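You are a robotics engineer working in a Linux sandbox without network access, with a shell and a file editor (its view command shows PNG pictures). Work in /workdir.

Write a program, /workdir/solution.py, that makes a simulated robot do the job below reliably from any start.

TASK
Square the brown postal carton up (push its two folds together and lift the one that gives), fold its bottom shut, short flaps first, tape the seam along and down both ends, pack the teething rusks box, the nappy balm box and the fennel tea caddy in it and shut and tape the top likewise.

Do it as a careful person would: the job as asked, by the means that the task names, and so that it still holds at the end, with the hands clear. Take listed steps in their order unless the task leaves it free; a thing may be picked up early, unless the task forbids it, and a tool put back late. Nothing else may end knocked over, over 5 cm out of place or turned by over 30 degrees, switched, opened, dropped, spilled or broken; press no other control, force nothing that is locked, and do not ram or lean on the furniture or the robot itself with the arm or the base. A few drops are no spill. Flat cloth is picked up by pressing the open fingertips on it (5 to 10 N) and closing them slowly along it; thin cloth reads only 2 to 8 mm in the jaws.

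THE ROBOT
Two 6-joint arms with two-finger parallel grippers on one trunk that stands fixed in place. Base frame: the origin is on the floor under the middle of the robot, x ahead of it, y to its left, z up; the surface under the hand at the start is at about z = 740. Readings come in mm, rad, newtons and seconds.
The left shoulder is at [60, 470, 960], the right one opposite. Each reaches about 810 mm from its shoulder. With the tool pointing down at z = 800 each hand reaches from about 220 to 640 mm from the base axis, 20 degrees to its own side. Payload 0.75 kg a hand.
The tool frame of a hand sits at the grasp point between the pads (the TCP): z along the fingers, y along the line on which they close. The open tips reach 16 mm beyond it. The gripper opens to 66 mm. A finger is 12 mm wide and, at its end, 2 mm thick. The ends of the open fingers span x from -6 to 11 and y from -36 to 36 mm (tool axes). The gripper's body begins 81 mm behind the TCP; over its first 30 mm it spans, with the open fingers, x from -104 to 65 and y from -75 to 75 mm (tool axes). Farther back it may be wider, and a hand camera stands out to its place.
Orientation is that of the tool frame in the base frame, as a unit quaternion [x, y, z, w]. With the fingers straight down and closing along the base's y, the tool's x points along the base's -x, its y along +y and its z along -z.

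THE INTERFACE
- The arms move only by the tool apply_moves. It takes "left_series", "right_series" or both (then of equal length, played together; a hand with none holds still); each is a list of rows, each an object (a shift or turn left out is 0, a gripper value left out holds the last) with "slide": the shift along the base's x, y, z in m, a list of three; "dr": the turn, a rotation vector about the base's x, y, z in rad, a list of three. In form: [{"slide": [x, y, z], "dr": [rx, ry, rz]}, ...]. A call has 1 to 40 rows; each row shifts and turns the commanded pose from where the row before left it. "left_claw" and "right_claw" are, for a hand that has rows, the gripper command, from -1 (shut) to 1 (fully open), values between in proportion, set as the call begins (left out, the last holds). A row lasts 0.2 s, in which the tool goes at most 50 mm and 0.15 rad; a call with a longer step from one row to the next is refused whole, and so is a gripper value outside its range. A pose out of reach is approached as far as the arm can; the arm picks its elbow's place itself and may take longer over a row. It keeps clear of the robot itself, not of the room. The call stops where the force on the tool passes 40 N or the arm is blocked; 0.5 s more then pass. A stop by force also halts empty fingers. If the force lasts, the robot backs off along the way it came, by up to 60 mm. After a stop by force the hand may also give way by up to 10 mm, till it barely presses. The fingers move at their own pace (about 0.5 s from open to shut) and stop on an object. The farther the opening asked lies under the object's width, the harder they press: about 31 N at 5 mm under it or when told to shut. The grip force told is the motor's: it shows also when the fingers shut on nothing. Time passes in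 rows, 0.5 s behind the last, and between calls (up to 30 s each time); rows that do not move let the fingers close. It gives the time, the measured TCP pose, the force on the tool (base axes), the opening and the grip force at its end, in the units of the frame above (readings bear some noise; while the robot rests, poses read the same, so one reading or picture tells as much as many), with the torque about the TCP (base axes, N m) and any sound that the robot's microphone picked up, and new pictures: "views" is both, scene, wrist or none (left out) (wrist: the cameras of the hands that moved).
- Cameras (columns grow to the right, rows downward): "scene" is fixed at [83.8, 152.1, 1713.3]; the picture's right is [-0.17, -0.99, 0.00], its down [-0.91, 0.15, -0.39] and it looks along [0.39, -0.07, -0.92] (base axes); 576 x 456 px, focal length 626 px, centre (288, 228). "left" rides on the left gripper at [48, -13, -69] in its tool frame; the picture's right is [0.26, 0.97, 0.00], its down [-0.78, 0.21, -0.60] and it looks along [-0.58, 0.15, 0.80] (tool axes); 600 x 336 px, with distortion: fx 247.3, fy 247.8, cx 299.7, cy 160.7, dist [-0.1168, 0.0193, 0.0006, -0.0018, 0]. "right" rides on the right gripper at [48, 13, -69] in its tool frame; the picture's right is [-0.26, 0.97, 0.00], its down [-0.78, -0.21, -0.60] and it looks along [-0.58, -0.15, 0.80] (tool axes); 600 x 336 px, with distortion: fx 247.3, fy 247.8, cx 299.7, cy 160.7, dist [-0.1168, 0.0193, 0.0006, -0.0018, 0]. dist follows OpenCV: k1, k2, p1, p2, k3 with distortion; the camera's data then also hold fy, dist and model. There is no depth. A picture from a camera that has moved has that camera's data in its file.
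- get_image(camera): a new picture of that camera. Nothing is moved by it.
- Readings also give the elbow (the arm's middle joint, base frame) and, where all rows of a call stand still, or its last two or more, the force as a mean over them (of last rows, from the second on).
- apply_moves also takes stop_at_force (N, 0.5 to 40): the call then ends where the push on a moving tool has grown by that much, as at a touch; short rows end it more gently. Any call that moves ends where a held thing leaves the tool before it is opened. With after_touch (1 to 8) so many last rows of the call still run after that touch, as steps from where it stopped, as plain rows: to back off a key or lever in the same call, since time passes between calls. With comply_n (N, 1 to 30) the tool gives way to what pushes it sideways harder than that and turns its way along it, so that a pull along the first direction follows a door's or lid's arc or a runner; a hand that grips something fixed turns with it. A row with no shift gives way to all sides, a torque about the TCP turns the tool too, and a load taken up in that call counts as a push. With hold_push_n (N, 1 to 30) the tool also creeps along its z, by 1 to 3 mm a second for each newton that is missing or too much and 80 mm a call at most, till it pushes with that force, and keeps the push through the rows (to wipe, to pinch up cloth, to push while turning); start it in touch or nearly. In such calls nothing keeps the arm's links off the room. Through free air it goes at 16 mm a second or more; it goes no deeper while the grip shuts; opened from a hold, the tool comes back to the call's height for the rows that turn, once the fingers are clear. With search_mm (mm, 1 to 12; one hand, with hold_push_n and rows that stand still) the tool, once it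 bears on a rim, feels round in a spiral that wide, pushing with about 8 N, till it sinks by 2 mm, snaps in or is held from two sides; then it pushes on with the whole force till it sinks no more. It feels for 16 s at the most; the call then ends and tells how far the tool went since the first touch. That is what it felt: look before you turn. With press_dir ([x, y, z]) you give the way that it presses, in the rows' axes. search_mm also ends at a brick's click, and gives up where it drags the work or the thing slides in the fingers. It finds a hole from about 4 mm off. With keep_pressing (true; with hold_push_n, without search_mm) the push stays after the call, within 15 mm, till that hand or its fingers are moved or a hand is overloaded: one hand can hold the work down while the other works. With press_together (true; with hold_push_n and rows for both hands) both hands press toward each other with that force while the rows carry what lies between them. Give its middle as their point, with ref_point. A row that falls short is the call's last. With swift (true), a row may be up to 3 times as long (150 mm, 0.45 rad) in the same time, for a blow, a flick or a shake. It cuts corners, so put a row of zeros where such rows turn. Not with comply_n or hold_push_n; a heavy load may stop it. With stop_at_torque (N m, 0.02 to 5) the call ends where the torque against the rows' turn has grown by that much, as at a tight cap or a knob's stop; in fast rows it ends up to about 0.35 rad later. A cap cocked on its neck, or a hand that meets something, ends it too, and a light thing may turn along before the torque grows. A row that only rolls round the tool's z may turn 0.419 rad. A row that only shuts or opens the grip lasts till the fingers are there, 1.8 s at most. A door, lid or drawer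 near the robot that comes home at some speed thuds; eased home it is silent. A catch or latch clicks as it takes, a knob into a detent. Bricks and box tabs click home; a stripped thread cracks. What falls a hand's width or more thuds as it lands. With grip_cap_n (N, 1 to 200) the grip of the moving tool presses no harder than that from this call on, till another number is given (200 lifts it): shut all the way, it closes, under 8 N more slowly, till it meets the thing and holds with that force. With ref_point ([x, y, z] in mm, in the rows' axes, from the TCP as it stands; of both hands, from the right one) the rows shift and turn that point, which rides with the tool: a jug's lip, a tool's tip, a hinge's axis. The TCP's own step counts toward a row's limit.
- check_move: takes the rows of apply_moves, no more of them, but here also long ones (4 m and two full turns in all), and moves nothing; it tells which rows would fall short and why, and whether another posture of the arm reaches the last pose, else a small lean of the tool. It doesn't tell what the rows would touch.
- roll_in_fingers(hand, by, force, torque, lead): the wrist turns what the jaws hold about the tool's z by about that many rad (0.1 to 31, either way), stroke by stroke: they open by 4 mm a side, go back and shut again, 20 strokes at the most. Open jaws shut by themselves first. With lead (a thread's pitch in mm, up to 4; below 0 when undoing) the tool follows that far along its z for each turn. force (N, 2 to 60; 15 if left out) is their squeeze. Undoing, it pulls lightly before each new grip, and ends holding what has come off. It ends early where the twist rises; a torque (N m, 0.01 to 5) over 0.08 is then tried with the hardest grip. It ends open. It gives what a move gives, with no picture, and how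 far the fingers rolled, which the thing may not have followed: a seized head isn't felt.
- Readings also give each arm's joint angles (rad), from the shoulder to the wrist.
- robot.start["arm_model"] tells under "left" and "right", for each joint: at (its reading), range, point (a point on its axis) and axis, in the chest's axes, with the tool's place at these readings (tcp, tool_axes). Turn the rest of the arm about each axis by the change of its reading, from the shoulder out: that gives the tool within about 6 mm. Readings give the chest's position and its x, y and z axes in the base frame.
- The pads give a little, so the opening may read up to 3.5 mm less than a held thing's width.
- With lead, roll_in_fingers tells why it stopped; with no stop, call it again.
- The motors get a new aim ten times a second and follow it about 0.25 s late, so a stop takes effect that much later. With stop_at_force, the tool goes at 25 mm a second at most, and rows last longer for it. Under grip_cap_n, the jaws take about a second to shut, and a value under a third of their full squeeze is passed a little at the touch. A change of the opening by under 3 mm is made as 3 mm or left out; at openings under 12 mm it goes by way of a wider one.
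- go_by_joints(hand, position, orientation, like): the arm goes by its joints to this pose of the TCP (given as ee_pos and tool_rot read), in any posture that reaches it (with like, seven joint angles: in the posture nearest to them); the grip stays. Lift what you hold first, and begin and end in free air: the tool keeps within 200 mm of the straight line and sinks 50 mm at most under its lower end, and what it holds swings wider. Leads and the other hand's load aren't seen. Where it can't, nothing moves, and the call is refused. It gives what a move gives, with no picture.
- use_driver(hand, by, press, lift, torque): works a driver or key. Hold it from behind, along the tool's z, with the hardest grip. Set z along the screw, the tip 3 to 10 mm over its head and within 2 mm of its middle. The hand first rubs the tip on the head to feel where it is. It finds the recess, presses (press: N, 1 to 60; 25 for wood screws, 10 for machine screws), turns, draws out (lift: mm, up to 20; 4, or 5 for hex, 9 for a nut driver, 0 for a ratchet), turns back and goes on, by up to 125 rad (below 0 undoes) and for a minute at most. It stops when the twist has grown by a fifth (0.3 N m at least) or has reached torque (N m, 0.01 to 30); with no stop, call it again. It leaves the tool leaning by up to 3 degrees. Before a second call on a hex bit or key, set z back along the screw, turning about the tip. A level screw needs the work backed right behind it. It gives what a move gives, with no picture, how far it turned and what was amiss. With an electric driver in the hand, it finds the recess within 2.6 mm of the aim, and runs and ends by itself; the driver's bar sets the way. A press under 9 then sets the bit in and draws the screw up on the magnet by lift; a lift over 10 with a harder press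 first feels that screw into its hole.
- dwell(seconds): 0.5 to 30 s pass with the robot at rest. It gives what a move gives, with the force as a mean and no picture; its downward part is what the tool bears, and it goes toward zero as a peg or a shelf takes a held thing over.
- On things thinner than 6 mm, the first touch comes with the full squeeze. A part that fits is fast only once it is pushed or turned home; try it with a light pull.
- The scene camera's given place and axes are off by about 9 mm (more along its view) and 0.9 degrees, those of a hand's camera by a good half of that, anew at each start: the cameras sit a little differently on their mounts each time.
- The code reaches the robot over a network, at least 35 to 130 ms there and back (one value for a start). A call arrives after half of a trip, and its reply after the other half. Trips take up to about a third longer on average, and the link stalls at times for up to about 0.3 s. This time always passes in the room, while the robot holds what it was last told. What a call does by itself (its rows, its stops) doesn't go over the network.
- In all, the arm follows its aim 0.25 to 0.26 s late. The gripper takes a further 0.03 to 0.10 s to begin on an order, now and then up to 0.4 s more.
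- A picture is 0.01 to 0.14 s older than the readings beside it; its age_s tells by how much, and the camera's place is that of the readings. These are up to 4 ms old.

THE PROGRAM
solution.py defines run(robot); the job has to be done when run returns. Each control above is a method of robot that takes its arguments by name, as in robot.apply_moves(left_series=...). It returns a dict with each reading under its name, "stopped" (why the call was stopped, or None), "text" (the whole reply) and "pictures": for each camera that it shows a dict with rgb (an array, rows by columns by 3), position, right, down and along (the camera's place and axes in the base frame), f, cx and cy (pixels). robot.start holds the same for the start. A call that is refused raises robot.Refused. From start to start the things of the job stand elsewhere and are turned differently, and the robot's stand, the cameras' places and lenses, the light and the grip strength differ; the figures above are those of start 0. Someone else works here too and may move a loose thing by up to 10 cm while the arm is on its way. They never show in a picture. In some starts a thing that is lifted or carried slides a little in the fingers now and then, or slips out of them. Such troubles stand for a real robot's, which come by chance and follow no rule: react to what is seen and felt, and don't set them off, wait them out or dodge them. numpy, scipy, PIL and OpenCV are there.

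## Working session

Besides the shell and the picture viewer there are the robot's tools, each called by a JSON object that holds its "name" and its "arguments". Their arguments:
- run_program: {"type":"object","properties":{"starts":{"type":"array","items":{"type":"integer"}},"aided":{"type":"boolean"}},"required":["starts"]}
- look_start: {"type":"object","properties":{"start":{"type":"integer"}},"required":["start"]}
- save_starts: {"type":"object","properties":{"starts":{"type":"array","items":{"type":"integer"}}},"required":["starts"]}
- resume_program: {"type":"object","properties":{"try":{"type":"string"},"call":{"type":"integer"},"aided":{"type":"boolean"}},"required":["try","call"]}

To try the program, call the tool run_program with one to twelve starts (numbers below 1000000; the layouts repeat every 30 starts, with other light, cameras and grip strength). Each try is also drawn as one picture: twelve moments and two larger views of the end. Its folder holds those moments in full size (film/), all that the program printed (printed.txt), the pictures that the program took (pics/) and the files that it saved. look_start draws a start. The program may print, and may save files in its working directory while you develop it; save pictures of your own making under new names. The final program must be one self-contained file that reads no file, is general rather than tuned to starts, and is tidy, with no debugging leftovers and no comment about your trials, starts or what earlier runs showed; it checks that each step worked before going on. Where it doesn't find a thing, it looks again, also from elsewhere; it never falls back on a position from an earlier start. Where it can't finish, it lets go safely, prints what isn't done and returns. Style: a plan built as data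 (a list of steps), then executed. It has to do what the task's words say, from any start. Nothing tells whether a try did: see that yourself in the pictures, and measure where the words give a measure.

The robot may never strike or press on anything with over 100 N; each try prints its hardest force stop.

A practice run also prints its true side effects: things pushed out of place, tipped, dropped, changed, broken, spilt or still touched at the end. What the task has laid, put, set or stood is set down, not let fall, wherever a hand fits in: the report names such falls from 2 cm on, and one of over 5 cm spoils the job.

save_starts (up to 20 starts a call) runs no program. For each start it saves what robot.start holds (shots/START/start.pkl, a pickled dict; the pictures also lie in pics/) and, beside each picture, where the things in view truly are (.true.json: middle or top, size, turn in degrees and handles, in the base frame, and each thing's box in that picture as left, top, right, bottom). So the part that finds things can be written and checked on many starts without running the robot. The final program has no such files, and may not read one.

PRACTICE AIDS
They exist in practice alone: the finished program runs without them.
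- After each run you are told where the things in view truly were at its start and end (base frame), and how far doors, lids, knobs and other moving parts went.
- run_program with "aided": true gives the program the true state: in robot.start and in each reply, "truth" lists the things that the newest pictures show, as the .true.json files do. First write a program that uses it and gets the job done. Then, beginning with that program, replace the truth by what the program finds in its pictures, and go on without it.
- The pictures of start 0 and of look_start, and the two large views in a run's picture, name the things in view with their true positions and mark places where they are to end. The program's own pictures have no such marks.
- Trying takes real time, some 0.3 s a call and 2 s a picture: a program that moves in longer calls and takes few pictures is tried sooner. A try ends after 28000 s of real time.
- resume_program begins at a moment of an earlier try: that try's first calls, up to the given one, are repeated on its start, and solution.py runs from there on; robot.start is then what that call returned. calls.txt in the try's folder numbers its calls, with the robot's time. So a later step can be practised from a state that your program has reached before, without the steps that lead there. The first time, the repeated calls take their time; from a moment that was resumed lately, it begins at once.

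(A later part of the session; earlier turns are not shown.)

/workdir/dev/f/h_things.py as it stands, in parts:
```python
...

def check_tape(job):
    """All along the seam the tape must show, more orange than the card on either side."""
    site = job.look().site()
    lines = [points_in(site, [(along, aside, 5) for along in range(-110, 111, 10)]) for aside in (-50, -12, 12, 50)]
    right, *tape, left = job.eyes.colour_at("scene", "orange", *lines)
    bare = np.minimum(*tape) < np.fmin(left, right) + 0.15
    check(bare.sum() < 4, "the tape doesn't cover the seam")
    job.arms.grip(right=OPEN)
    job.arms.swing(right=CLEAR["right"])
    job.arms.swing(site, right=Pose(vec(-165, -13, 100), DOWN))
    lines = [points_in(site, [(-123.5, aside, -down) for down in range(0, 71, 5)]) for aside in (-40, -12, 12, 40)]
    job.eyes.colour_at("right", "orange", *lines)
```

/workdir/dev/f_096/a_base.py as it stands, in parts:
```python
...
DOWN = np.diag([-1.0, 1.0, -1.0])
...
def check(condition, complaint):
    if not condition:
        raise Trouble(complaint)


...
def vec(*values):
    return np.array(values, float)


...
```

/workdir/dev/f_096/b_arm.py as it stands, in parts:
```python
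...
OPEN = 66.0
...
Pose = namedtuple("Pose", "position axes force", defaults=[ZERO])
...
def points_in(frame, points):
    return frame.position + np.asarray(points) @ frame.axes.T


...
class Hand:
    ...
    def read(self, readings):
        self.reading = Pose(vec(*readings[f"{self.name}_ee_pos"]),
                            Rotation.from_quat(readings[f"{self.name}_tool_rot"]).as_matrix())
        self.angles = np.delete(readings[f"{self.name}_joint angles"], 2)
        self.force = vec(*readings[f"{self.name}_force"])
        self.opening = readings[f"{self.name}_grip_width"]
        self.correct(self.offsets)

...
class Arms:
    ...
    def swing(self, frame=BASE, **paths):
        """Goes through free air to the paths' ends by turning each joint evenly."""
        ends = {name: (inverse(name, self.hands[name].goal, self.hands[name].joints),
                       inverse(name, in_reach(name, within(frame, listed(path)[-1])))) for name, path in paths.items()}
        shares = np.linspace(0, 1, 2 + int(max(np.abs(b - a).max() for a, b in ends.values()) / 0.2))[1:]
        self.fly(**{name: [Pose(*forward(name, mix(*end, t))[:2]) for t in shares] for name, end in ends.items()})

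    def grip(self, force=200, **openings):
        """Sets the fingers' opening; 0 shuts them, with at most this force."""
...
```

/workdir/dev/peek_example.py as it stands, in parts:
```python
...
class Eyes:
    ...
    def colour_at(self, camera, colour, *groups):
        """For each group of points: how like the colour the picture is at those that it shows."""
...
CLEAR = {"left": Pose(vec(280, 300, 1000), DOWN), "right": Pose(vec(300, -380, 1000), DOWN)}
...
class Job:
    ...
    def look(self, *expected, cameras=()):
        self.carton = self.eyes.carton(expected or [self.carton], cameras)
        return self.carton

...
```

```bash
cd /workdir; cat dev/f/g_carton.py
```

```text
# ---------------------------------------------------------------- the job's state

CLEAR = {"left": Pose(vec(280, 300, 1000), DOWN), "right": Pose(vec(300, -380, 1000), DOWN)}

Carried = namedtuple("Carried", "hand put_back")


class Job:
    def __init__(self, robot):
        self.arms = Arms(robot)
        self.eyes = Eyes(robot, self.arms)
        self.carton = Carton("lying", 400, 30, -90, 2)
        self.mishaps = Trouble, robot.Refused
        self.attempt, self.might_be = 0, []
        self.carried = self.gun_place = self.gun_slip = None
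        self.brought = set()

    def look(self, *expected, cameras=()):
        self.carton = self.eyes.carton(expected or [self.carton], cameras)
        return self.carton

    def stays(self, *expected, cameras=()):
        """Looks whether the carton is still where it was."""
        before = self.carton
        return is_near(self.look(*expected, cameras=cameras), *before[1:4], 15, 6)

    def approach(self, move, site=Carton.site, **paths):
        """Brings the hands up to the carton and looks from there, anew if it has moved."""
        for _ in range(3):
            move(site(self.carton), **paths)
            if self.stays(cameras=HANDS):
                return site(self.carton)
        raise Trouble("the carton doesn't stay put")

    def stand_clear(self):
        self.arms.swing(**CLEAR)

    def take_stock(self):
        """After a mishap the carton may rest another way, and its walls and flaps may stand at any angle."""
        def variants(carton):
            if carton.stance == "lying":
                return [carton._replace(opening=angle) for angle in (2, 15, 30, 50, 70, 88)]
            return [carton._replace(left=angle, right=angle) for angle in (-25, 0, 20, 50, 88)]

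        self.arms.grip(left=OPEN, right=OPEN)
        self.arms.swing(**both(lambda side: Pose(vec(360, 240 * side - 50, 1060), axes_zx(-Z, side * Y))))
        others = [variant for carton in (self.carton, *self.might_be) for variant in variants(carton)]
        carton = self.look(self.carton, *others, cameras=HANDS)
        for flap in Carton._fields[-4:] if carton.stance != "lying" else ():
            others = [carton._replace(**{flap: angle}) for angle in (-15, 20, 55, 90)]
            carton = self.look(carton, *others, cameras=HANDS)

    def put_back(self):
        """Returns what is still in the fingers to where it came from."""
        for _ in range(3):
            self.arms.wait(1)
            if self.carried and self.arms.hands[self.carried.hand].opening > 10:
                with suppress(*self.mishaps):
                    self.carried.put_back()
        self.carried = None

    def let_go(self):
        """Eases off, draws the fingers back and takes the hands away."""
        hands = self.arms.hands
        self.arms.left.holds = self.arms.right.holds = False
        self.arms.right.load = Load()
        self.arms.go(speed=4, **{name: hand.goal._replace(force=ZERO) for name, hand in hands.items()})
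        self.arms.grip(**{name: max(hand.opening, 40) for name, hand in hands.items()})
        backed = {name: moved(hand.goal, 10 * Z - 40 * hand.goal.axes[:, 2]) for name, hand in hands.items()}
        self.arms.fly(speed=12, **{name: [pose, in_reach(name, moved(pose, max(0, 1090 - pose.position[2]) * Z), 200)]
                                   for name, pose in backed.items()})


def survey(job):
    """Finds the flat carton. The hands' cameras then view it two ways, which shows how cameras and joints sit."""
    job.stand_clear()
    job.eyes.calibrate()
    job.look()
    job.approach(job.arms.fly, **both(lambda side: Pose(vec(85 - 225 * side, -10, 270), axes_zx(-Z, -side * X))))
    job.approach(job.arms.fly, **both(lambda side: Pose(vec(85 - 155 * side, -130, 240), rot(Z, 90) @ DOWN)))


# ---------------------------------------------------------------- squaring up

FLAT_PLACE, SQUARING_PLACE = (315, 20, -90), (410, -60, -90)


def drag_into_reach(job):
    """Draws the flat carton clear of the other things, with the fingertips pressed on it."""
    arms, depth = job.arms, dict.fromkeys(HANDS, 0)

    def press(side, above=0, force=0):
        height = (9.7 + depth["left"] if side > 0 else 13.7 + depth["right"]) + above
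        return tip_at(vec(85 - 135 * side, -28, height), axes_zx(-Z, -Y), -force * Z)

    if job.carton.opening > 12 or is_near(job.carton, *FLAT_PLACE, 20, 6):
        return
    arms.grip(left=0, right=0)
    site = job.approach(arms.fly, **both(press, [70]))
    arms.fly(site, **both(press, [20]))
    depth = arms.touch(site, **both(press))
    goal = Carton("lying", *FLAT_PLACE, 2)
    frames = [between(site, goal.site(), t) for t in np.linspace(0, 1, 6)]
    arms.go(speed=10, rest=2, **carried(both(press, [0, 8]), frames))
    arms.go(goal.site(), 4, **both(press, [0], [15]))
    arms.fly(goal.site(), **both(press, [90]))
    check(is_near(job.look(goal), *FLAT_PLACE, 35, 10), "the flat carton didn't come along")


def carried(grips, frames):
    return {name: [within(frame, grip[-1]) for frame in frames] for name, grip in grips.items()}


def slanted(side, tilt):
    """Fingers that point down and toward the lying carton's middle, and close along its length."""
    return axes_zx(side * sind(tilt) * X - cosd(tilt) * Z, -Y)


class Squaring:
    """The left fingers stand on the table as a stop for the one fold; the right ones push the other fold toward it
    and lift it along its arc."""

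    def __init__(self, job):
        self.job, self.arms = job, job.arms
        self.stop, self.fold = vec(-135, -15, 1.9), vec(292, -15, 0.75)
        self.site, self.opening = job.carton.site(), 2

    def tip(self, hand):
        return self.site.axes.T @ (hand.tip - self.site.position)

    def arc(self, opening):
        return self.fold + 170 * vec(cosd(opening) - 1, 0, sind(opening) - sind(2))

    def backstop(self, force=0, tilt=22, above=0):
        push = max(force / 2, force - 6) * X - min(force, 13) * (above == 0) * Z
        return tip_at(self.stop + above * Z, slanted(1, tilt), push)

    def push(self, opening, force, tilt, below=0):
        toward_stop = -unit(vec(240 + 170 * cosd(opening), 0, 170 * sind(opening)))
        return tip_at(self.arc(opening) - below * Z, slanted(-1, tilt), force * toward_stop)

    def astride(self, opening, above=0, down=0):
        """Open fingers on both sides of the lifted fold; pushing it down drives it on along its arc."""
        axes = slanted(-1, 90 - opening / 2)
        point = self.arc(opening) + (1.5 + above) * Z + axes[:, 2] * (14 * cosd(opening / 2) - 3.5) / sind(opening / 2)
        return tip_at(point, axes, -(2.2 + down * cosd(opening)) / sind(opening) * (down > 0) * X - down * Z)

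    def span(self):
        return np.linalg.norm(self.arms.left.tip - self.arms.right.tip)

    def take_hold(self, lift):
        """Feels for the table, then pushes the right fold, just above its crease, until the left one meets the stop."""
        arms, right = self.arms, self.arms.right

        def beside(side, above):
            return tip_at((self.stop if side > 0 else self.fold + 12 * X) + above * Z, slanted(side, 22))

        def poke(along, force=0):
            return tip_at(self.arc(self.opening) + along * X - (self.opening > 6) * 2 * Z, slanted(-1, 22), -force * X)

        def miss():
            return self.site.axes.T @ right.miss()

        arms.grip(left=6, right=0)
        site = self.site = self.job.approach(arms.fly, **both(beside, [90 + 100 * sind(self.job.carton.opening)]))
        self.opening = self.job.carton.opening if self.job.carton.opening > 6 else 2
        feelers = ["left", "right"] if self.opening < 12 else ["left"]
        arms.fly(site, 15, **{name: beside(HANDS[name], 20) for name in feelers})
        arms.touch(site, **{name: beside(HANDS[name], 0) for name in feelers})
        self.stop, self.fold[2] = self.tip(arms.left), self.tip(arms.hands[feelers[-1]])[2] + lift
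        arms.go(site, 6, left=self.backstop()._replace(force=-8 * Z), right=poke(14))
        for _ in range(4):
            arms.go(site, 2, right=[poke(12), poke(6)])
            right.trim(1, Z)
            if abs(miss()[2]) < 0.8:
                break
        held_back = 3.5 + max(0, miss()[0])
        for along in range(-2, -50, -4):
            arms.go(site, 2, right=poke(along))
            if miss()[0] > held_back:
                break
            right.trim(0.6, Z)
        check(miss()[0] > held_back, "the fingers missed the fold")
        self.fold[0] += along + miss()[0]
        arms.go(site, 2, left=self.backstop(9), right=poke(0, 6))

    def prise_open(self):
        """Lifts the fold a little and pushes ever harder until the walls part, which brings the folds closer."""
        arms, span = self.arms, self.span()

        def lift(opening, force):
            return self.push(self.opening + opening, 0, 28)._replace(force=-force * X)

        if self.opening < 12:
            arms.go(self.site, 5, left=[self.backstop(10), self.backstop(12)], right=[lift(8, 7), lift(8, 13)])
            for force in (12, 16, 20, 24):
                arms.go(self.site, 5, rest=2, left=self.backstop(force), right=lift(18, force))
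                if self.span() < span - 3:
                    break
        stages = ((24, 6), (35, 4))
        arms.go(self.site, 6, left=[self.backstop(force) for _, force in stages],
                right=[self.push(max(opening, self.opening + 18), force, 28) for opening, force in stages])
        check(self.span() < span - 9, "the fold didn't give")

    def seen_at(self, opening):
        return Carton("lying", *within(self.site, Pose(at_height(self.fold - 290 * X, 0) + 15 * Y, DOWN)).position[:2],
                      heading(self.site.axes[:, 0]), opening)

    def push_square(self):
        """Carries the half-open carton to where there is room, and bends it well past square, as it springs back."""
        arms, site, least = self.arms, self.site, min(self.opening + 18, 80)

        def push(opening, *how):
            return self.push(max(opening, least), *how)

        arms.go(site, 6, left=self.backstop(3), right=[push(48, 3, 30, 1), push(60, 3, 30, 2)])
        arms.go(site, 2, left=self.backstop(2, above=5))
        site = self.site = Carton("lying", *SQUARING_PLACE).site()
        arms.go(site, 6, left=[self.backstop(4, 22, 7), self.backstop(3, 30, 7), self.backstop(3, 40, 7)],
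                right=[push(60, 4, 30, 2), push(72, 3, 38, 3), push(80, 3, 45, 3)])
        arms.go(site, right=self.push(80, 0, 45, 3)._replace(force=-2 * X))
        arms.grip(right=28)
        above = arms.touch(site, right=self.astride(80)._replace(force=-2 * X))["right"]
        arms.go(site, 3, right=[self.astride(80, above, 10), self.astride(84, above, 11)])
        arms.go(site, 5, rest=0, right=[self.astride(88, above, 11), self.astride(94, above, 10)],
                left=[moved(self.backstop(0, 40, 12), -15 * X), moved(self.backstop(0, 42, 40), -35 * X)])
        arms.fly(site, 25, left=moved(self.backstop(0, 45, 200), -160 * X))
        over = ((100, 9), (107, 8), (114, 7), (120, 6), (126, 5), (132, 5))
        arms.go(site, 6, rest=2, right=[self.astride(opening, above, down) for opening, down in over])
        arms.wait(30)
        arms.wait(30)
        back = ((125, 3), (115, 3), (105, 3), (97, 3), (90, 2), (80, 0))
        arms.go(site, 6, right=[self.astride(opening, above, down) for opening, down in back])
        arms.fly(site, 8, right=moved(self.astride(80, above), 25 * X + 40 * Z))


def square_up(job):
    if job.carton.opening > 76:
        return
    squaring = Squaring(job)
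    job.might_be = [Carton("lying", *SQUARING_PLACE)]
    squaring.take_hold((9, 8, 10)[job.attempt % 3])
    squaring.prise_open()
    squaring.push_square()
    check(job.look(squaring.seen_at(86), squaring.seen_at(50)).opening > 76, "the carton sprang back")


# ---------------------------------------------------------------- moving the squared carton

INVERTED_PLACE, BOTTOM_TAPING_PLACE = (345, -18, 90), (385, -70, 11)
PACKING_PLACE, SHUTTING_PLACE, TOP_TAPING_PLACE = (378, 45, 0), (358, -55, -25), (385, -70, 13)


def tumble(job, grips, start, end, axis, heights, over):
    """Lifts the carton, rolls it by a quarter about an axis of the frame it is held by, and lowers it. `heights` are
    that frame's before and after, and `end` gives its place and axes but for the roll; it stops `over` that."""
    frames = []
    for t in np.linspace(0, 1, 11):
        position, axes, _ = between(start, end, t)
        height = TABLE + heights[0] * cosd(90 * t) + heights[1] * sind(90 * t) + 18
        frames.append(Pose(at_height(position, height), axes @ rot(axis, 90 * t)))
    job.arms.go(speed=11, turn=0.06, **carried(grips, frames))
    down = moved(frames[-1], (over - 18) * Z)
    job.arms.go(down, 4, **grips)
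    return down


def check_pinch(job):
    check(all(0.3 < hand.opening < 6 for hand in job.arms.hands.values()), "a hand missed its flap")


def stand_up(job):
    """Takes the lying carton by its short bottom flaps and stands it on its top flaps."""
    arms = job.arms

    def site(carton):
        return moved(carton.frame(), 58 * cosd(carton.opening) * carton.frame().axes[:, 0])

    def pinch(side, back=0, above=0):
        axes = rot(X, -10) @ axes_zy(Y, -X)
        return Pose(vec(-122 * side, -119, 58 + above) - back * axes[:, 2], axes)

    if job.carton.stance == "inverted":
        return
    job.might_be = [Carton("inverted", *INVERTED_PLACE)]
    arms.grip(left=43, right=43)
    arms.fly(site(job.carton), **both(pinch, [60, 120]))
    frame = job.approach(arms.fly, site, **both(pinch, [60, 10]))
    check(job.carton.opening > 76, "the carton isn't square")
    arms.fly(frame, 10, **both(pinch, [45]))
    arms.go(frame, 8, **both(pinch))
    arms.grip(left=0, right=0)
    check_pinch(job)
    frame = tumble(job, both(pinch), frame, Pose(vec(345, -20, 0), rot(Z, -90)), -X, (88.5, 136.5), 3)
    arms.grip(left=40, right=40)
    arms.go(frame, 15, **both(pinch, [28]))
    arms.swing(left=Pose(vec(300, 300, 1060), DOWN), right=Pose(vec(300, -330, 1060), DOWN))
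    job.look(*job.might_be)


# Where along the seam each hand pinches its long flap, and how it is held, so that both wrists stay within range.
ACROSS = {1: (0, rot(Y, 15) @ axes_zx(-Z, X)), -1: (-30, rot(Y, -52) @ axes_zx(-Z, -X))}
TURNING = {1: (0, rot(Y, 3) @ DOWN), -1: (-25, rot(Y, -45) @ DOWN)}
ALONG = {1: (0, DOWN), -1: (0, DOWN)}
BY_THE_ENDS = {1: (45, DOWN), -1: (45, DOWN)}


def long_pinch(holds, reach=66):
    def pinch(side, angle, back=0, force=0):
        along, axes = holds[side]
        flap = rot(X, side * (angle[side] if isinstance(angle, dict) else angle))
        point = vec(along, side * WIDE, LONG_WALL - SHORT_WALL) + flap @ (reach * Z - back * axes[:, 2])
        return tip_at(point, flap @ axes, -force * Z)
    return pinch


def long_angles(carton):
    return {1: np.clip(carton.left, -30, 20), -1: np.clip(carton.right, -30, 20)}


def take_long_flaps(job, pinch):
    arms = job.arms
    site = job.approach(arms.fly, **both(pinch, (long_angles(job.carton), 55)))
    arms.fly(site, 10, **both(pinch, [long_angles(job.carton)]))
    arms.grip(left=0, right=0)
    check_pinch(job)
    return site


def bend_out(job, site, pinch, angle, force):
    """Bends both pinched long flaps outward by this angle, eases them back to where they will rest, and lets go."""
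    arms, rest = job.arms, -0.57 * (angle - 10)
    arms.go(site, 10, 0.06, 3, **both(pinch, *[(a, 0, force) for a in np.linspace(0, -angle, 6)]))
    arms.go(site, 10, 0.06, **both(pinch, *[[a] for a in np.linspace(-angle, rest, 4)]))
    arms.grip(left=40, right=40)
    arms.fly(site, 20, **both(pinch, (rest, 60)))
    return rest


def spread_long_flaps(job, holds=ACROSS, angle=34, force=4):
    """Makes room for the hands between the long flaps."""
    arms, pinch = job.arms, long_pinch(holds)
    angles = long_angles(job.carton)
    if job.attempt and max(angles.values()) < -0.3 * angle:
        return
    arms.grip(left=40, right=40)
    arms.fly(job.carton.site(), **both(pinch, (angles, 110)))
    site = take_long_flaps(job, pinch)
    rest = bend_out(job, site, pinch, angle, force)
    arms.fly(site, 20, **both(pinch, (0, 120)))
    carton = job.look(job.carton._replace(left=rest, right=rest))
    check(max(carton.left, carton.right) < -4, "the long flaps didn't stay spread")


def slide(job, x, y, yaw, slack=1):
    """Slides the standing carton to this place by its long flaps, and again if it ends up too far off."""
    arms = job.arms
    for _ in range(3):
        if is_near(job.carton, x, y, yaw, 9 * slack, 4 * slack):
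            return
        holds = ALONG if job.carton.yaw < 50 else TURNING if yaw < 50 else ACROSS
        pinch, angles = long_pinch(holds), long_angles(job.carton)
        arms.grip(left=40, right=40)
        arms.swing(job.carton.site(), **both(pinch, (angles, 90 if holds is ALONG else 62)))
        site, angles = take_long_flaps(job, pinch), long_angles(job.carton)
        goal = job.carton._replace(x=x, y=y, yaw=yaw)
        job.might_be = [goal, goal._replace(yaw=(job.carton.yaw + yaw) / 2)]
        frames = [between(site, goal.site(), t) for t in np.linspace(0, 1, 10)]
        arms.go(speed=11, turn=0.08, rest=2, **carried(both(pinch, [angles]), frames))
        arms.grip(left=40, right=40)
        arms.fly(goal.site(), 20, **both(pinch, (angles, 70 if holds is ALONG else 50)))
        job.look(goal)
    check(is_near(job.carton, x, y, yaw, 15 * slack, 6 * slack), "the carton didn't slide into place")


def tip_over(job):
    """Clamps the inverted carton between the hands and rolls it onto its far end."""
    arms = job.arms

    def site(carton):
        return within(carton.site(), Pose(vec(-25, 0, -SHORT_WALL), np.eye(3)))

    def clamp(side, half, force=0, above=0, tilt=0):
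        return tip_at(vec(0, side * half, above), rot(X, side * (tilt - 90)) @ axes_zx(-Z, side * Y), -side * force * Y)

    if job.carton.stance == "on end":
        return
    job.might_be = [Carton("on end", 412, -20, 0)]
    arms.swing(site(job.carton), **both(clamp, (170, 0, 170, 40)))
    arms.grip(left=63, right=63)
    frame = job.approach(arms.fly, site, **both(clamp, (150, 0, 100, 30)))
    arms.fly(frame, **both(clamp, (115, 0, 20, 15), [105]))
    arms.go(frame, 4, **both(clamp, [88.5], (88.5, 10)))
    frame = tumble(job, both(clamp, (88.5, 10)), frame, Pose(vec(410, -20, 0), np.eye(3)), Y, (136.5, 148.5), -3)
    arms.go(moved(frame, 3 * Z), 4, **both(clamp, [88.5], [110]))
    arms.fly(moved(frame, 63 * Z), **both(clamp, [140]))
    job.look(*job.might_be)


def set_upright(job):
    """Takes the carton by its long top flaps, sets it on its bottom and spreads those flaps."""
    arms, pinch = job.arms, long_pinch(BY_THE_ENDS, 60)

    def site(carton):
        return moved(carton.site(), -SHORT_WALL * carton.site().axes[:, 2])

    def hold(side, back=0, above=0, out=0):
        return moved(pinch(side, 0, back), vec(above, side * out, SHORT_WALL))

    if job.carton.stance == "upright":
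        return spread_long_flaps(job, ALONG, 52, 0)
    job.might_be = [Carton("upright", *PACKING_PLACE)]
    arms.swing(**both(lambda side: Pose(vec(300, 260 * side - 20, 1000), rot(Y, -45) @ DOWN)))
    arms.grip(left=43, right=43)
    arms.fly(site(job.carton), **both(hold, (70, 30, 60)))
    frame = job.approach(arms.fly, site, **both(hold, (60, 10)))
    arms.fly(frame, 10, **both(hold, [45]))
    arms.go(frame, 8, **both(hold))
    arms.grip(left=0, right=0)
    check_pinch(job)
    frame = tumble(job, both(hold), frame, Pose(vec(372, 45, 0), rot(Y, -90)), Y, (123.5, 52.25), -5)
    frame = moved(frame, SHORT_WALL * Z)
    rest = bend_out(job, frame, pinch, 52, 0)
    arms.fly(frame, 20, **both(lambda side: moved(pinch(side, rest, 110), 40 * side * Y)))
    job.look(job.might_be[0]._replace(left=rest, right=rest))


# ---------------------------------------------------------------- folding the flaps

def on_flap(outward, hinge, radius, angle, axes, off, force):
    """Fingertips `off` the outer face of a flap that is folded in by this angle, `radius` from its hinge."""
    normal = outward * cosd(angle) + Z * sind(angle)
    return tip_at(hinge + radius * (Z * cosd(angle) - outward * sind(angle)) + off * normal, axes, -force * normal)


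def on_short_flap(end, angle, off, force, tilt, roll=0):
    axes = rot(X, roll) @ rot(Y, end * tilt) @ axes_zx(-Z, -end * X)
    off += 2 + 6 * abs(cosd(angle + tilt))
    return on_flap(end * X, end * LONG * X, np.interp(angle, [90, 150], [66, 60]), angle, axes, off, force)


def on_long_flap(side, angle, off=0, force=0):
    tilt = np.interp(angle, [-25, 40, 90], [58, 42, 35])
    axes = rot(X, -side * tilt) @ axes_zx(-Z, -side * Y)
    off += 2 + 6 * abs(cosd(angle + tilt))
    return on_flap(side * Y, vec(20, side * WIDE, 3.5), np.interp(angle, [40, 90], [68, 56]), angle, axes, off, force)


def beside(side, along=20, out=170, above=130):
    return tip_at(vec(along, side * out, above), rot(X, -side * 40) @ axes_zx(-Z, -side * Y))


def short_fold(*angles):
    return [(angle, 0, min(angle / 25, 4)) for angle in angles]


OVERBEND, EASE_BACK = short_fold(105, 120, 130, 140, 155), [[angle] for angle in (140, 125, 110, 95, 80)]


def fold_bottom_short_flaps(job):
    """Bends both short flaps far into the empty carton, so that they spring back no farther than level."""
    arms = job.arms

    def push(side, angle, off=0, force=0):
        return on_short_flap(side, angle, off, force, np.interp(angle, [0, 70, 100, 150], [40, 30, 22, 0]))

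    def above(side):
        return tip_at(vec(150 * side, 0, 150), rot(Y, 30 * side) @ axes_zx(-Z, -side * X))

    def on_the_way(side):
        return tip_at(vec(190 * side, 0, 190), rot(Y, 20 * side) @ axes_zx(-Z, Y))

    arms.fly(job.carton.site(), **both(on_the_way))
    arms.grip(left=59, right=59)
    site = job.approach(arms.fly, **both(above))
    arms.fly(site, 15, **both(push, (0, 30), (0, 12)))
    arms.go(site, 6, **both(push, *short_fold(0, 15, 30, 45, 60, 75, 90), *OVERBEND))
    arms.wait(15)
    arms.go(site, 8, **both(push, *EASE_BACK))
    arms.fly(site, **both(above))
    carton = job.look(job.carton._replace(near=100, far=100), cameras=HANDS)
    check(min(carton.near, carton.far) > 84, "the short flaps sprang back")


def fold_top_short_flaps(job):
    """Bends the far flap well in, over the empty half, and the near one, over the goods, until it is level."""
    arms = job.arms

    def push(side, angle, off=0, force=0):
        if side > 0:
            return on_short_flap(-1, angle, off, force, np.interp(angle, [0, 70, 100], [40, 30, 25]))
        tilt = np.interp(angle, [0, 70, 100, 150], [25, 15, 10, -5])
        return on_short_flap(1, angle, off, force, tilt, np.interp(angle, [0, 30, 60], [30, 15, 0]))

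    def above(side, angle, off, height):
        pose = push(side, angle, off)
        return tip_at(at_height(pose.position + TO_TIP * pose.axes[:, 2], height), pose.axes)

    arms.grip(left=50, right=50)
    site = job.approach(arms.swing, **both(above, (0, 30, 140)))
    arms.fly(site, 15, **both(push, (0, 30), (0, 12)))
    arms.go(site, 6, **both(push, *short_fold(0, 15, 30, 45, 60, 75, 92)))
    arms.go(site, 6, right=both(push, *OVERBEND)["right"])
    arms.wait(15)
    arms.go(site, 8, left=[push(1, angle) for angle in (85, 75, 65, 55, 45)], right=both(push, *EASE_BACK)["right"])
    arms.fly(site, left=above(1, 30, 0, 130), right=above(-1, 50, 0, 130))
    carton = job.look(*(job.carton._replace(near=55, far=far) for far in (98, 78, 58)), cameras=HANDS)
    check(carton.far > 84, "the far flap sprang back")


def long_fold(first):
    angles = (first, 0, 15, 30, 45, 60, 75, 90)
    return [(angle, 0, np.interp(angle, [first, 30, 90], [0, 3, 8.5])) for angle in angles]


def check_pressed(*hands):
    for hand in hands:
        check(np.linalg.norm(hand.miss()) < 11, f"the {hand.name} long flap doesn't go down")


def fold_bottom_long_flaps(job):
    arms = job.arms
    arms.grip(left=59, right=59)
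    site = job.approach(arms.swing if job.attempt else arms.fly, **both(beside))
    arms.fly(site, 15, **both(on_long_flap, (-15, 35), (-15, 12)))
    arms.go(site, 6, **both(on_long_flap, *long_fold(-15)))
    check_pressed(arms.left, arms.right)


def fold_top_long_flaps(job):
    """The left hand keeps the near flap level until the right long flap lies on it."""
    arms = job.arms

    def on_near_flap(angle, off=0, force=0):
        axes = rot(Y, -np.interp(angle, [0, 60, 90], [30, 20, 10])) @ rot(Z, -15) @ axes_zx(-Z, -Y)
        return on_flap(-X, vec(-LONG, 35, 0), np.interp(angle, [0, 90], [66, 55]), angle, axes, off + 4, force)

    def fold(name):
        arms.fly(site, 15, **{name: both(on_long_flap, (-23, 35), (-23, 12))[name]})
        arms.go(site, 6, **{name: both(on_long_flap, *long_fold(-23))[name]})
        check_pressed(arms.hands[name])

    if job.carton.near > 80:
        arms.grip(left=59, right=59)
        site = job.approach(arms.swing, **both(beside, (20, 180)))
        fold("right")
        return fold("left")
    arms.grip(left=0, right=59)
    site = job.approach(arms.swing, left=on_near_flap(50, 75), right=beside(-1, out=180))
    arms.go(site, 8, rest=2, left=[on_near_flap(*stage) for stage in ((50, 15), (60, 0, 2), (75, 0, 3), (92, 0, 4))])
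    fold("right")
    arms.fly(site, 15, left=[on_near_flap(90, 10), on_near_flap(90, 115)._replace(axes=on_near_flap(40).axes)])
    arms.fly(site, left=beside(1, out=180))
    arms.grip(left=59)
    fold("left")


HOLDING = rot(Z, -25) @ rot(Y, -38) @ DOWN


def hold_shut(job):
    """The left hand takes over both long flaps, one finger on each, near the seam's near end."""
    arms, site = job.arms, job.carton.site()

    def across_seam(angle, off=0, force=0):
        return moved(on_flap(Y, vec(-70, WIDE - 30, 7.2), 57, angle, HOLDING, 1.75, force), off * Z)

    arms.wait(5)
    arms.go(site, 8, rest=0, left=[on_long_flap(1, angle) for angle in (80, 65, 50, 35)])
    arms.fly(site, left=[beside(1, 0, 120, 120), tip_at(vec(-70, 90, 120), rot(Z, -25) @ rot(Y, -20) @ DOWN),
                         across_seam(45, 45)])
    arms.grip(left=OPEN)
    arms.fly(site, 10, left=across_seam(45, 12))
    stages = ((50, 1), (60, 3), (75, 6), (90, 10), (90, 14))
    arms.go(site, 5, rest=2, left=[across_seam(angle, 0, force) for angle, force in stages])
    arms.go(site, 5, rest=0, right=on_long_flap(-1, 90))
    arms.fly(site, 20, right=[on_long_flap(-1, 90, 25), beside(-1, above=120)])
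    arms.swing(right=CLEAR["right"])
    angles = (90, 90), (90, 52), (52, 52), (-10, -10)
    states = [job.carton._replace(left=left, right=right, near=92, far=92) for left, right in angles]
    check(job.stays(*states), "the carton got pushed aside")
    check(min(job.carton.left, job.carton.right) > 70, "a long flap got away")
```

```bash
cd /workdir; for d in runs/102_start*; do echo $d; grep "COLOUR tape" $d/log.txt | awk 'NF<20'; done; sed -n 90,105p dev/ov.py
```

```text
runs/102_start101
279 COLOUR tape [50 48 48 50 48 49 51 49 49 27 3 1 -1 -1 0]
575 COLOUR tape [51 51 52 51 50 49 49 48 49 52 48 43 43 40 43]
runs/102_start102
296 COLOUR tape [52 54 52 51 50 49 48 48 49 49 51 49 40 10 2]
612 COLOUR tape [51 51 50 50 51 50 51 52 51 53 51 49 51 52 53]
runs/102_start103
290 COLOUR tape [40 38 34 33 37 36 36 36 36 36 36 37 17 1 0]
598 COLOUR tape [36 37 37 36 36 38 36 35 36 36 36 37 36 37 37]
runs/102_start107
283 COLOUR tape [53 51 50 50 50 50 49 48 50 50 48 12 1 0 0]
587 COLOUR tape [51 51 50 51 51 52 52 51 51 50 51 47 45 41 40]
runs/102_start109
288 COLOUR tape [6 15 20 33 16 27 43 33 47 30 3 2 1 2 1]
600 COLOUR tape [36 48 50 50 50 50 51 51 50 50 52 52 52 53 59]
runs/102_start120
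286 COLOUR tape [55 54 53 53 51 52 52 50 49 50 50 50 19 2 1]
586 COLOUR tape [53 53 53 52 56 54 52 54 53 51 52 53 47 40 37]
runs/102_start44
295 COLOUR tape [57 54 53 51 51 51 52 51 52 52 51 32 4 -1 0]
619 COLOUR tape [54 52 53 53 53 54 52 53 54 54 55 52 48 43 40]
runs/102_start91
289 COLOUR tape [47 46 46 45 47 48 48 47 47 47 34 3 1 -1 -1]
598 COLOUR tape [47 47 46 47 48 47 46 47 48 47 47 46 42 38 33]
    try: r = _held(e, *args)
    finally: dump(e, 'held', args, st)
    t = true_gun(e.robot.T, e.arms.right.pose); CFG['gun'] = (r[0], t)
    return (t, *r[1:]) if 'g' in CFG['truth'] and t else r
Eyes.carton, Eyes.thing, Eyes.held_gun = e_carton, e_thing, e_held
_col = Eyes.colour_at
def e_col(e, camera, colour, *groups):
    st = eye_state(e); r = _col(e, camera, colour, *groups); dump(e, 'colour', (camera, colour, groups), st)
    if len(r) == 1: log(e.robot.n, 'COLOUR', colour, 'median %.2f' % np.nanmedian(r[0]), (r[0] < .7).sum(), 'of', np.isfinite(r[0]).sum())
    else: log(e.robot.n, 'COLOUR tape', I(np.nan_to_num(100 * (np.minimum(r[1], r[2]) - np.fmin(r[0], r[3])), nan=999)))
    return r
Eyes.colour_at = e_col
_span = Squaring.span
def s_span(s):
    v = _span(s); log(s.arms.robot.n, 'span %.1f' % v); return v
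Squaring.span = s_span
```

```bash
cd /workdir; python3 - <<'E'
exec(open('dev/ed.py').read())
s = open('dev/f/h_things.py').read()
i = s.index('def check_tape(job):')
s = s[:i] + '''def check_tape(job):
    """All along the seam, and well down the near end, the tape must show, more orange than the card on either side."""
    arms, site = job.arms, job.look().site()
    lines = [points_in(site, [(along, aside, 5) for along in range(-110, 111, 10)]) for aside in (-50, -12, 12, 50)]
    right, *tape, left = job.eyes.colour_at("scene", "orange", *lines)
    check((np.minimum(*tape) < np.fmin(left, right) + 0.15).sum() < 4, "the tape doesn't cover the seam")
    arms.grip(right=OPEN)
    arms.swing(right=CLEAR["right"])
    arms.swing(site, right=Pose(vec(-165, -13, 100), DOWN))
    lines = [points_in(site, [(-123.5, aside, -down) for down in range(15, 41, 5)]) for aside in (-40, -12, 12, 40)]
    right, *tape, left = job.eyes.colour_at("right", "orange", *lines)
    check((np.maximum(*tape) < np.fmin(left, right) + 0.15).sum() < 4, "the tape doesn't reach down the near end")
'''
open('dev/f/h_things.py', 'w').write(s)
E
awk 'length > 120 {print FILENAME": "FNR}' dev/f/*.py; cat dev/f/a_base.py dev/f/b_arm.py
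```

```text
"""Square up a postal carton, fold and tape its bottom, pack the three goods, and fold and tape its top.

Lengths are in mm, forces in N, and angles in degrees unless they belong to joints or rotation vectors.
The job is the list PLAN at the end of the file; every step looks, acts and checks what it did.
"""
import re
from collections import namedtuple
from contextlib import suppress

import cv2
import numpy as np
from scipy.spatial.transform import Rotation

TABLE = 740.0
X, Y, Z = np.eye(3)
ZERO = np.zeros(3)
DOWN = np.diag([-1.0, 1.0, -1.0])
HANDS = {"left": 1, "right": -1}


class Trouble(Exception):
    """A step didn't come out as it should."""


def check(condition, complaint):
    if not condition:
        raise Trouble(complaint)


# ---------------------------------------------------------------- geometry

def vec(*values):
    return np.array(values, float)


def unit(v):
    return np.asarray(v, float) / np.linalg.norm(v)


def sind(angle):
    return np.sin(np.radians(angle))


def cosd(angle):
    return np.cos(np.radians(angle))


def wrap(angle, period=360):
    return (angle + period / 2) % period - period / 2


def ramp(value, low, high):
    return np.clip((value - low) / (high - low), 0, 1)


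def mix(one, other, t):
    return one + (other - one) * t


def from_rotvec(v):
    return cv2.Rodrigues(np.asarray(v, float))[0]


def to_rotvec(R):
    return Rotation.from_matrix(R).as_rotvec()


def rot(axis, angle):
    return from_rotvec(unit(axis) * np.radians(angle))


def slerp(R0, R1, t):
    return from_rotvec(to_rotvec(R1 @ R0.T) * t) @ R0


def axes_zy(z, y):
    """The axes whose z is given and whose y is nearest to the given one."""
    x = unit(np.cross(y, z))
    return np.column_stack([x, np.cross(unit(z), x), unit(z)])


def axes_zx(z, x):
    """The axes whose z is given and whose x is nearest to the given one."""
    return axes_zy(z, np.cross(z, x))


def heading(direction):
    return np.degrees(np.arctan2(direction[1], direction[0]))


def at_height(point, z):
    return vec(point[0], point[1], z)


def is_near(thing, x, y, yaw, distance, angle):
    return np.hypot(thing.x - x, thing.y - y) < distance and abs(wrap(thing.yaw - yaw)) < angle


# ---------------------------------------------------------------- moving the arms

TO_ELBOW, FOREARM, TO_TCP, TO_TIP, REACH = vec(59.55, 0, 300), 300.0, 199.7, 16.0, 600.0
STIFFNESS = vec(80, 220, 180, 25, 40, 15)
PLAY = np.radians([0.13, 0.25, 0.23, 0.2, 0.15, 0.17])
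PLAY_PER_GIVE = vec(0, 0.5, 0.3, 0, 0, 0.2)
OPEN = 66.0

Arm = namedtuple("Arm", "position axes jacobian elbow wrist")
Pose = namedtuple("Pose", "position axes force", defaults=[ZERO])
Load = namedtuple("Load", "weight centre contact", defaults=[0, ZERO, ZERO])
BASE = Pose(ZERO, np.eye(3))


def tip_at(point, axes, force=ZERO):
    """The pose that has the fingertips at this point, pushing with this force."""
    return Pose(point - TO_TIP * axes[:, 2], axes, force)


def moved(pose, shift):
    return pose._replace(position=pose.position + shift)


def between(one, other, t):
    return Pose(mix(one.position, other.position, t), slerp(one.axes, other.axes, t), mix(one.force, other.force, t))


def listed(path):
    return path if isinstance(path, list) else [path]


def within(frame, poses):
    """A pose, or a list of poses, that is given in a frame, in the base's axes."""
    if isinstance(poses, list):
        return [within(frame, pose) for pose in poses]
    return Pose(frame.position + frame.axes @ poses.position, frame.axes @ poses.axes, frame.axes @ poses.force)


def points_in(frame, points):
    return frame.position + np.asarray(points) @ frame.axes.T


def inverted(frame):
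    return Pose(-frame.axes.T @ frame.position, frame.axes.T)


def both(pose, *waypoints):
    """A path for each hand: pose(side, *waypoint), where side is 1 on the left and -1 on the right."""
    return {hand: [pose(side, *waypoint) for waypoint in waypoints or [()]] for hand, side in HANDS.items()}


def shoulder(hand):
    return vec(60, 470 * HANDS[hand], 960)


def forward(hand, q):
    """Where an arm's parts are at these joint angles."""
    side, base = -HANDS[hand], shoulder(hand)
    waist = from_rotvec(side * q[0] * Z)
    elbow = base + waist @ from_rotvec(q[1] * Y) @ TO_ELBOW
    forearm = waist @ from_rotvec((q[1] + q[2]) * Y)
    wrist = elbow + FOREARM * forearm[:, 2]
    rolled = forearm @ from_rotvec(side * q[3] * Z)
    axes = rolled @ from_rotvec(q[4] * Y) @ from_rotvec(side * q[5] * Z)
    position = wrist + TO_TCP * axes[:, 2]
    hinges = vec(side * Z, waist[:, 1], waist[:, 1], side * forearm[:, 2], rolled[:, 1], side * axes[:, 2])
    levers = position - vec(base, base, elbow, wrist, wrist, wrist)
    return Arm(position, axes, np.c_[np.cross(hinges, levers) / 1000, hinges].T, elbow, wrist)


def inverse(hand, pose, near=None):
    """The joint angles for a pose of the tool: those nearest to `near`, or those with the wrist unwound."""
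    side, upper = -HANDS[hand], np.linalg.norm(TO_ELBOW)
    to_wrist = pose.position - TO_TCP * pose.axes[:, 2] - shoulder(hand)
    cosine = (to_wrist @ to_wrist - upper ** 2 - FOREARM ** 2) / (2 * upper * FOREARM)
    if cosine > 1.02:
        raise Trouble(f"the {hand} hand can't reach {pose.position.round()}")
    bend, crook = np.arccos(min(cosine, 1)), np.arctan2(TO_ELBOW[0], TO_ELBOW[2])
    waist = np.arctan2(to_wrist[1], to_wrist[0])
    lean = np.arctan2(np.hypot(*to_wrist[:2]), to_wrist[2])
    lean -= np.arctan2(FOREARM * np.sin(bend), upper + FOREARM * np.cos(bend))
    M = (from_rotvec(waist * Z) @ from_rotvec((lean + bend) * Y)).T @ pose.axes
    q = vec(side * waist, lean - crook, bend + crook, side * np.arctan2(M[1, 2], M[0, 2]),
            np.arccos(np.clip(M[2, 2], -1, 1)), side * np.arctan2(M[2, 1], -M[2, 0]))
    if near is None:
        return q
    postures = [q, q * vec(1, 1, 1, 1, -1, 1) + vec(0, 0, 0, np.pi, 0, np.pi)]
    postures = [near + wrap(posture - near, 2 * np.pi) for posture in postures]
    return min(postures, key=lambda posture: np.abs(posture - near).sum())


def in_reach(hand, pose, leeway=25):
    """The pose, drawn toward the shoulder by up to `leeway` where the arm is too short for it."""
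    to_wrist = pose.position - TO_TCP * pose.axes[:, 2] - shoulder(hand)
    return moved(pose, -np.clip(np.linalg.norm(to_wrist) - REACH, 0, leeway) * unit(to_wrist))


def sag(arm, hand):
    """How far the soft joints give under the arm's own weight."""
    def lever(point, pivot, joint):
        return np.cross(point - pivot, Z) @ arm.jacobian[3:, joint] / 1000

    return np.radians([0, lever(1.1 * arm.elbow + 1.2 * arm.wrist + 0.5 * arm.position, 2.8 * shoulder(hand), 1),
                       lever(0.4 * arm.wrist + 1.2 * arm.position, 1.6 * arm.elbow, 2),
                       2.2 * lever(arm.position, arm.wrist, 3), 1.2 * lever(arm.position, arm.wrist, 4), 0])


def strain(arm, force, point):
    """How far the joints must be driven on for a point of the tool to exert this force."""
    return arm.jacobian.T @ np.r_[force, np.cross(arm.axes @ point, force) / 1000] / STIFFNESS


class Hand:
    """One arm. `reading` is where its tool is read to be, `pose` where it is given the joints' `offsets`, and `goal`
    where it should be. `aim` is what the motors are told, which lies beyond the goal by as much as the joints give
    under weight, friction and the wanted push."""

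    def __init__(self, name, readings):
        self.name = name
        self.offsets, self.slack = np.zeros((2, 6))
        self.read(readings)
        self.load, self.holds = Load(), False
        self.goal = self.pose
        self.aim = self.aims([self.goal])[0]

    def read(self, readings):
        self.reading = Pose(vec(*readings[f"{self.name}_ee_pos"]),
                            Rotation.from_quat(readings[f"{self.name}_tool_rot"]).as_matrix())
        self.angles = np.delete(readings[f"{self.name}_joint angles"], 2)
        self.force = vec(*readings[f"{self.name}_force"])
        self.opening = readings[f"{self.name}_grip_width"]
        self.correct(self.offsets)

    def correct(self, offsets):
        self.offsets, self.joints = offsets, self.angles + offsets
        told, true = forward(self.name, self.angles), forward(self.name, self.joints)
        self.pose = Pose(self.reading.position + true.position - told.position,
                         true.axes @ told.axes.T @ self.reading.axes)
        self.tip = self.pose.position + TO_TIP * self.pose.axes[:, 2]

    def aims(self, poses):
        q, driven, aims = self.joints, None, []
        for pose in [self.goal] + poses:
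            q = inverse(self.name, pose, q)
            arm = forward(self.name, q)
            push = strain(arm, pose.force, self.load.contact)
            if driven is not None:
                self.slack = np.clip(self.slack + np.degrees(q + push - driven) / 0.15, -1, 1)
                give = push + sag(arm, self.name) + strain(arm, self.load.weight * Z, self.load.centre)
                give += (PLAY + PLAY_PER_GIVE * abs(give)) * self.slack
                aims.append(Pose(*forward(self.name, q + give - self.offsets)[:2]))
            driven = q + push
        return aims

    def row(self, aim):
        slide, turn = aim.position - self.aim.position, to_rotvec(aim.axes @ self.aim.axes.T)
        slide = np.round(slide * 49 / max(49, np.linalg.norm(slide)), 1)
        turn = np.round(turn * 0.147 / max(0.147, np.linalg.norm(turn)), 3)
        self.aim = Pose(self.aim.position + slide, from_rotvec(turn) @ self.aim.axes)
        return {"slide": np.round(slide / 1000, 4).tolist(), "dr": turn.tolist()}

    def miss(self):
        return self.pose.position - self.goal.position

    def trim(self, gain=0.7, along=None):
        """Has the next move make up for the miss of the last one, which must not be due to a touch."""
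        miss = self.miss()
        if along is None:
            turn = from_rotvec(gain * to_rotvec(self.pose.axes @ self.goal.axes.T))
            self.aim = Pose(self.aim.position + gain * miss, turn @ self.aim.axes)
        else:
            self.aim = moved(self.aim, gain * (miss @ along) * along)


class Arms:
    """Both arms. Paths are given as left=... and right=..., each a pose or a list of poses in the given frame."""

    def __init__(self, robot):
        self.robot = robot
        self.hands = {name: Hand(name, robot.start) for name in HANDS}
        self.left, self.right = self.hands.values()
        self.heard = ""

    def note(self, reply):
        for hand in self.hands.values():
            hand.read(reply)
        self.heard += str(reply.get("heard") or "")
        return reply

    def go(self, frame=BASE, speed=30, turn=0.11, rest=1, options=None, **paths):
        """Follows the paths together, at most `speed` mm and `turn` rad a row, and rests for some rows."""
        paths = {name: within(frame, listed(path)) for name, path in paths.items()}
        poses = {name: [self.hands[name].goal] for name in paths}
        for k in range(max(map(len, paths.values()))):
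            legs = {name: (poses[name][-1], path[min(k, len(path) - 1)]) for name, path in paths.items()}
            count = max(max(np.linalg.norm(b.position - a.position) / speed,
                            np.linalg.norm(b.force - a.force) / min(3, 0.4 * speed),
                            np.linalg.norm(to_rotvec(b.axes @ a.axes.T)) / turn, 1) for a, b in legs.values())
            for name, leg in legs.items():
                poses[name] += [between(*leg, t) for t in np.linspace(0, 1, 1 + int(np.ceil(count)))[1:]]
        aims = {name: self.hands[name].aims(row[1:] + row[-1:] * rest) for name, row in poses.items()}
        for name, row in poses.items():
            self.hands[name].goal = row[-1]
        self.heard = ""
        self.play(aims, options or {})

    def play(self, aims, options):
        """Sends the rows. A stop slackens both arms; after a harmless one they take up their way again. A load at
        arm's length can read as a push, and open fingers that shift on the card as a thing let go."""
        stops = 0
        while any(aims.values()):
            rows = {f"{name}_series": [self.hands[name].row(aim) for aim in row[:40]] for name, row in aims.items()}
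            why = self.note(self.robot.apply_moves(**rows, **options))["stopped"]
            if not why:
                aims = {name: row[40:] for name, row in aims.items()}
                continue
            stops += 1
            reached = int((re.findall(r"row (\d+)", why) or [1])[0])
            left_over = max(1, len(next(iter(aims.values()))) - reached + 1)
            for name, hand in self.hands.items():
                row = aims.get(name, [hand.aim] * left_over)[-left_over:]
                aims[name] = [between(hand.reading, row[0], t) for t in np.linspace(0, 1, 6)[1:]] + row
                hand.aim = hand.reading
            if "left the tool" in why:
                allowed = 0 if self.left.holds or self.right.holds else 3
            else:
                allowed = 1 if self.right.load.weight else 0
            if stops > allowed:
                for hand in self.hands.values():
                    hand.goal = hand.pose
                raise Trouble(why)

    def fly(self, frame=BASE, speed=30, **paths):
        """Follows paths that end in free air."""
        paths = {name: [in_reach(name, pose) for pose in within(frame, listed(path))] for name, path in paths.items()}
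        self.go(speed=speed, **paths)
        for name in paths:
            self.hands[name].trim()

    def swing(self, frame=BASE, **paths):
        """Goes through free air to the paths' ends by turning each joint evenly."""
        ends = {name: (inverse(name, self.hands[name].goal, self.hands[name].joints),
                       inverse(name, in_reach(name, within(frame, listed(path)[-1])))) for name, path in paths.items()}
        shares = np.linspace(0, 1, 2 + int(max(np.abs(b - a).max() for a, b in ends.values()) / 0.2))[1:]
        self.fly(**{name: [Pose(*forward(name, mix(*end, t))[:2]) for t in shares] for name, end in ends.items()})

    def grip(self, force=200, **openings):
        """Sets the fingers' opening; 0 shuts them, with at most this force."""
        options = {f"{name}_claw": min(1.0, 2 * opening / OPEN - 1) for name, opening in openings.items()}
        hands = {name: self.hands[name] for name in openings}
        for hand in hands.values():
            hand.holds = False
        self.go(rest=3 if force == 200 else 7, options={**options, "grip_cap_n": force},
                **{name: hand.goal for name, hand in hands.items()})
        for name, hand in hands.items():
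            hand.holds = openings[name] == 0 and hand.opening > 0.3

    def touch(self, frame, **paths):
        """Lowers the hands in small steps until they stop following; gives how far above the paths' ends that was."""
        poses = {name: within(frame, listed(path)[-1]) for name, path in paths.items()}
        step, height, heights = 2.5, 7.0, {}
        self.go(speed=5, **{name: moved(pose, height * Z) for name, pose in poses.items()})
        free = {name: (self.hands[name].miss()[2], self.hands[name].force[2]) for name in poses}
        while len(heights) < len(poses):
            height -= step
            if height < -18:
                raise Trouble("the fingers met nothing")
            before = {name: self.hands[name].pose.position[2] for name in poses if name not in heights}
            self.go(speed=4, **{name: moved(poses[name], height * Z) for name in before})
            for name, was in before.items():
                hand, (miss, force) = self.hands[name], free[name]
                z = hand.pose.position[2]
                if hand.force[2] - force > 12 or (was - z < 0.2 * step and hand.miss()[2] - miss > 3):
                    heights[name] = z - poses[name].position[2]
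        return heights

    def wait(self, seconds):
        self.note(self.robot.dwell(seconds=seconds))
```

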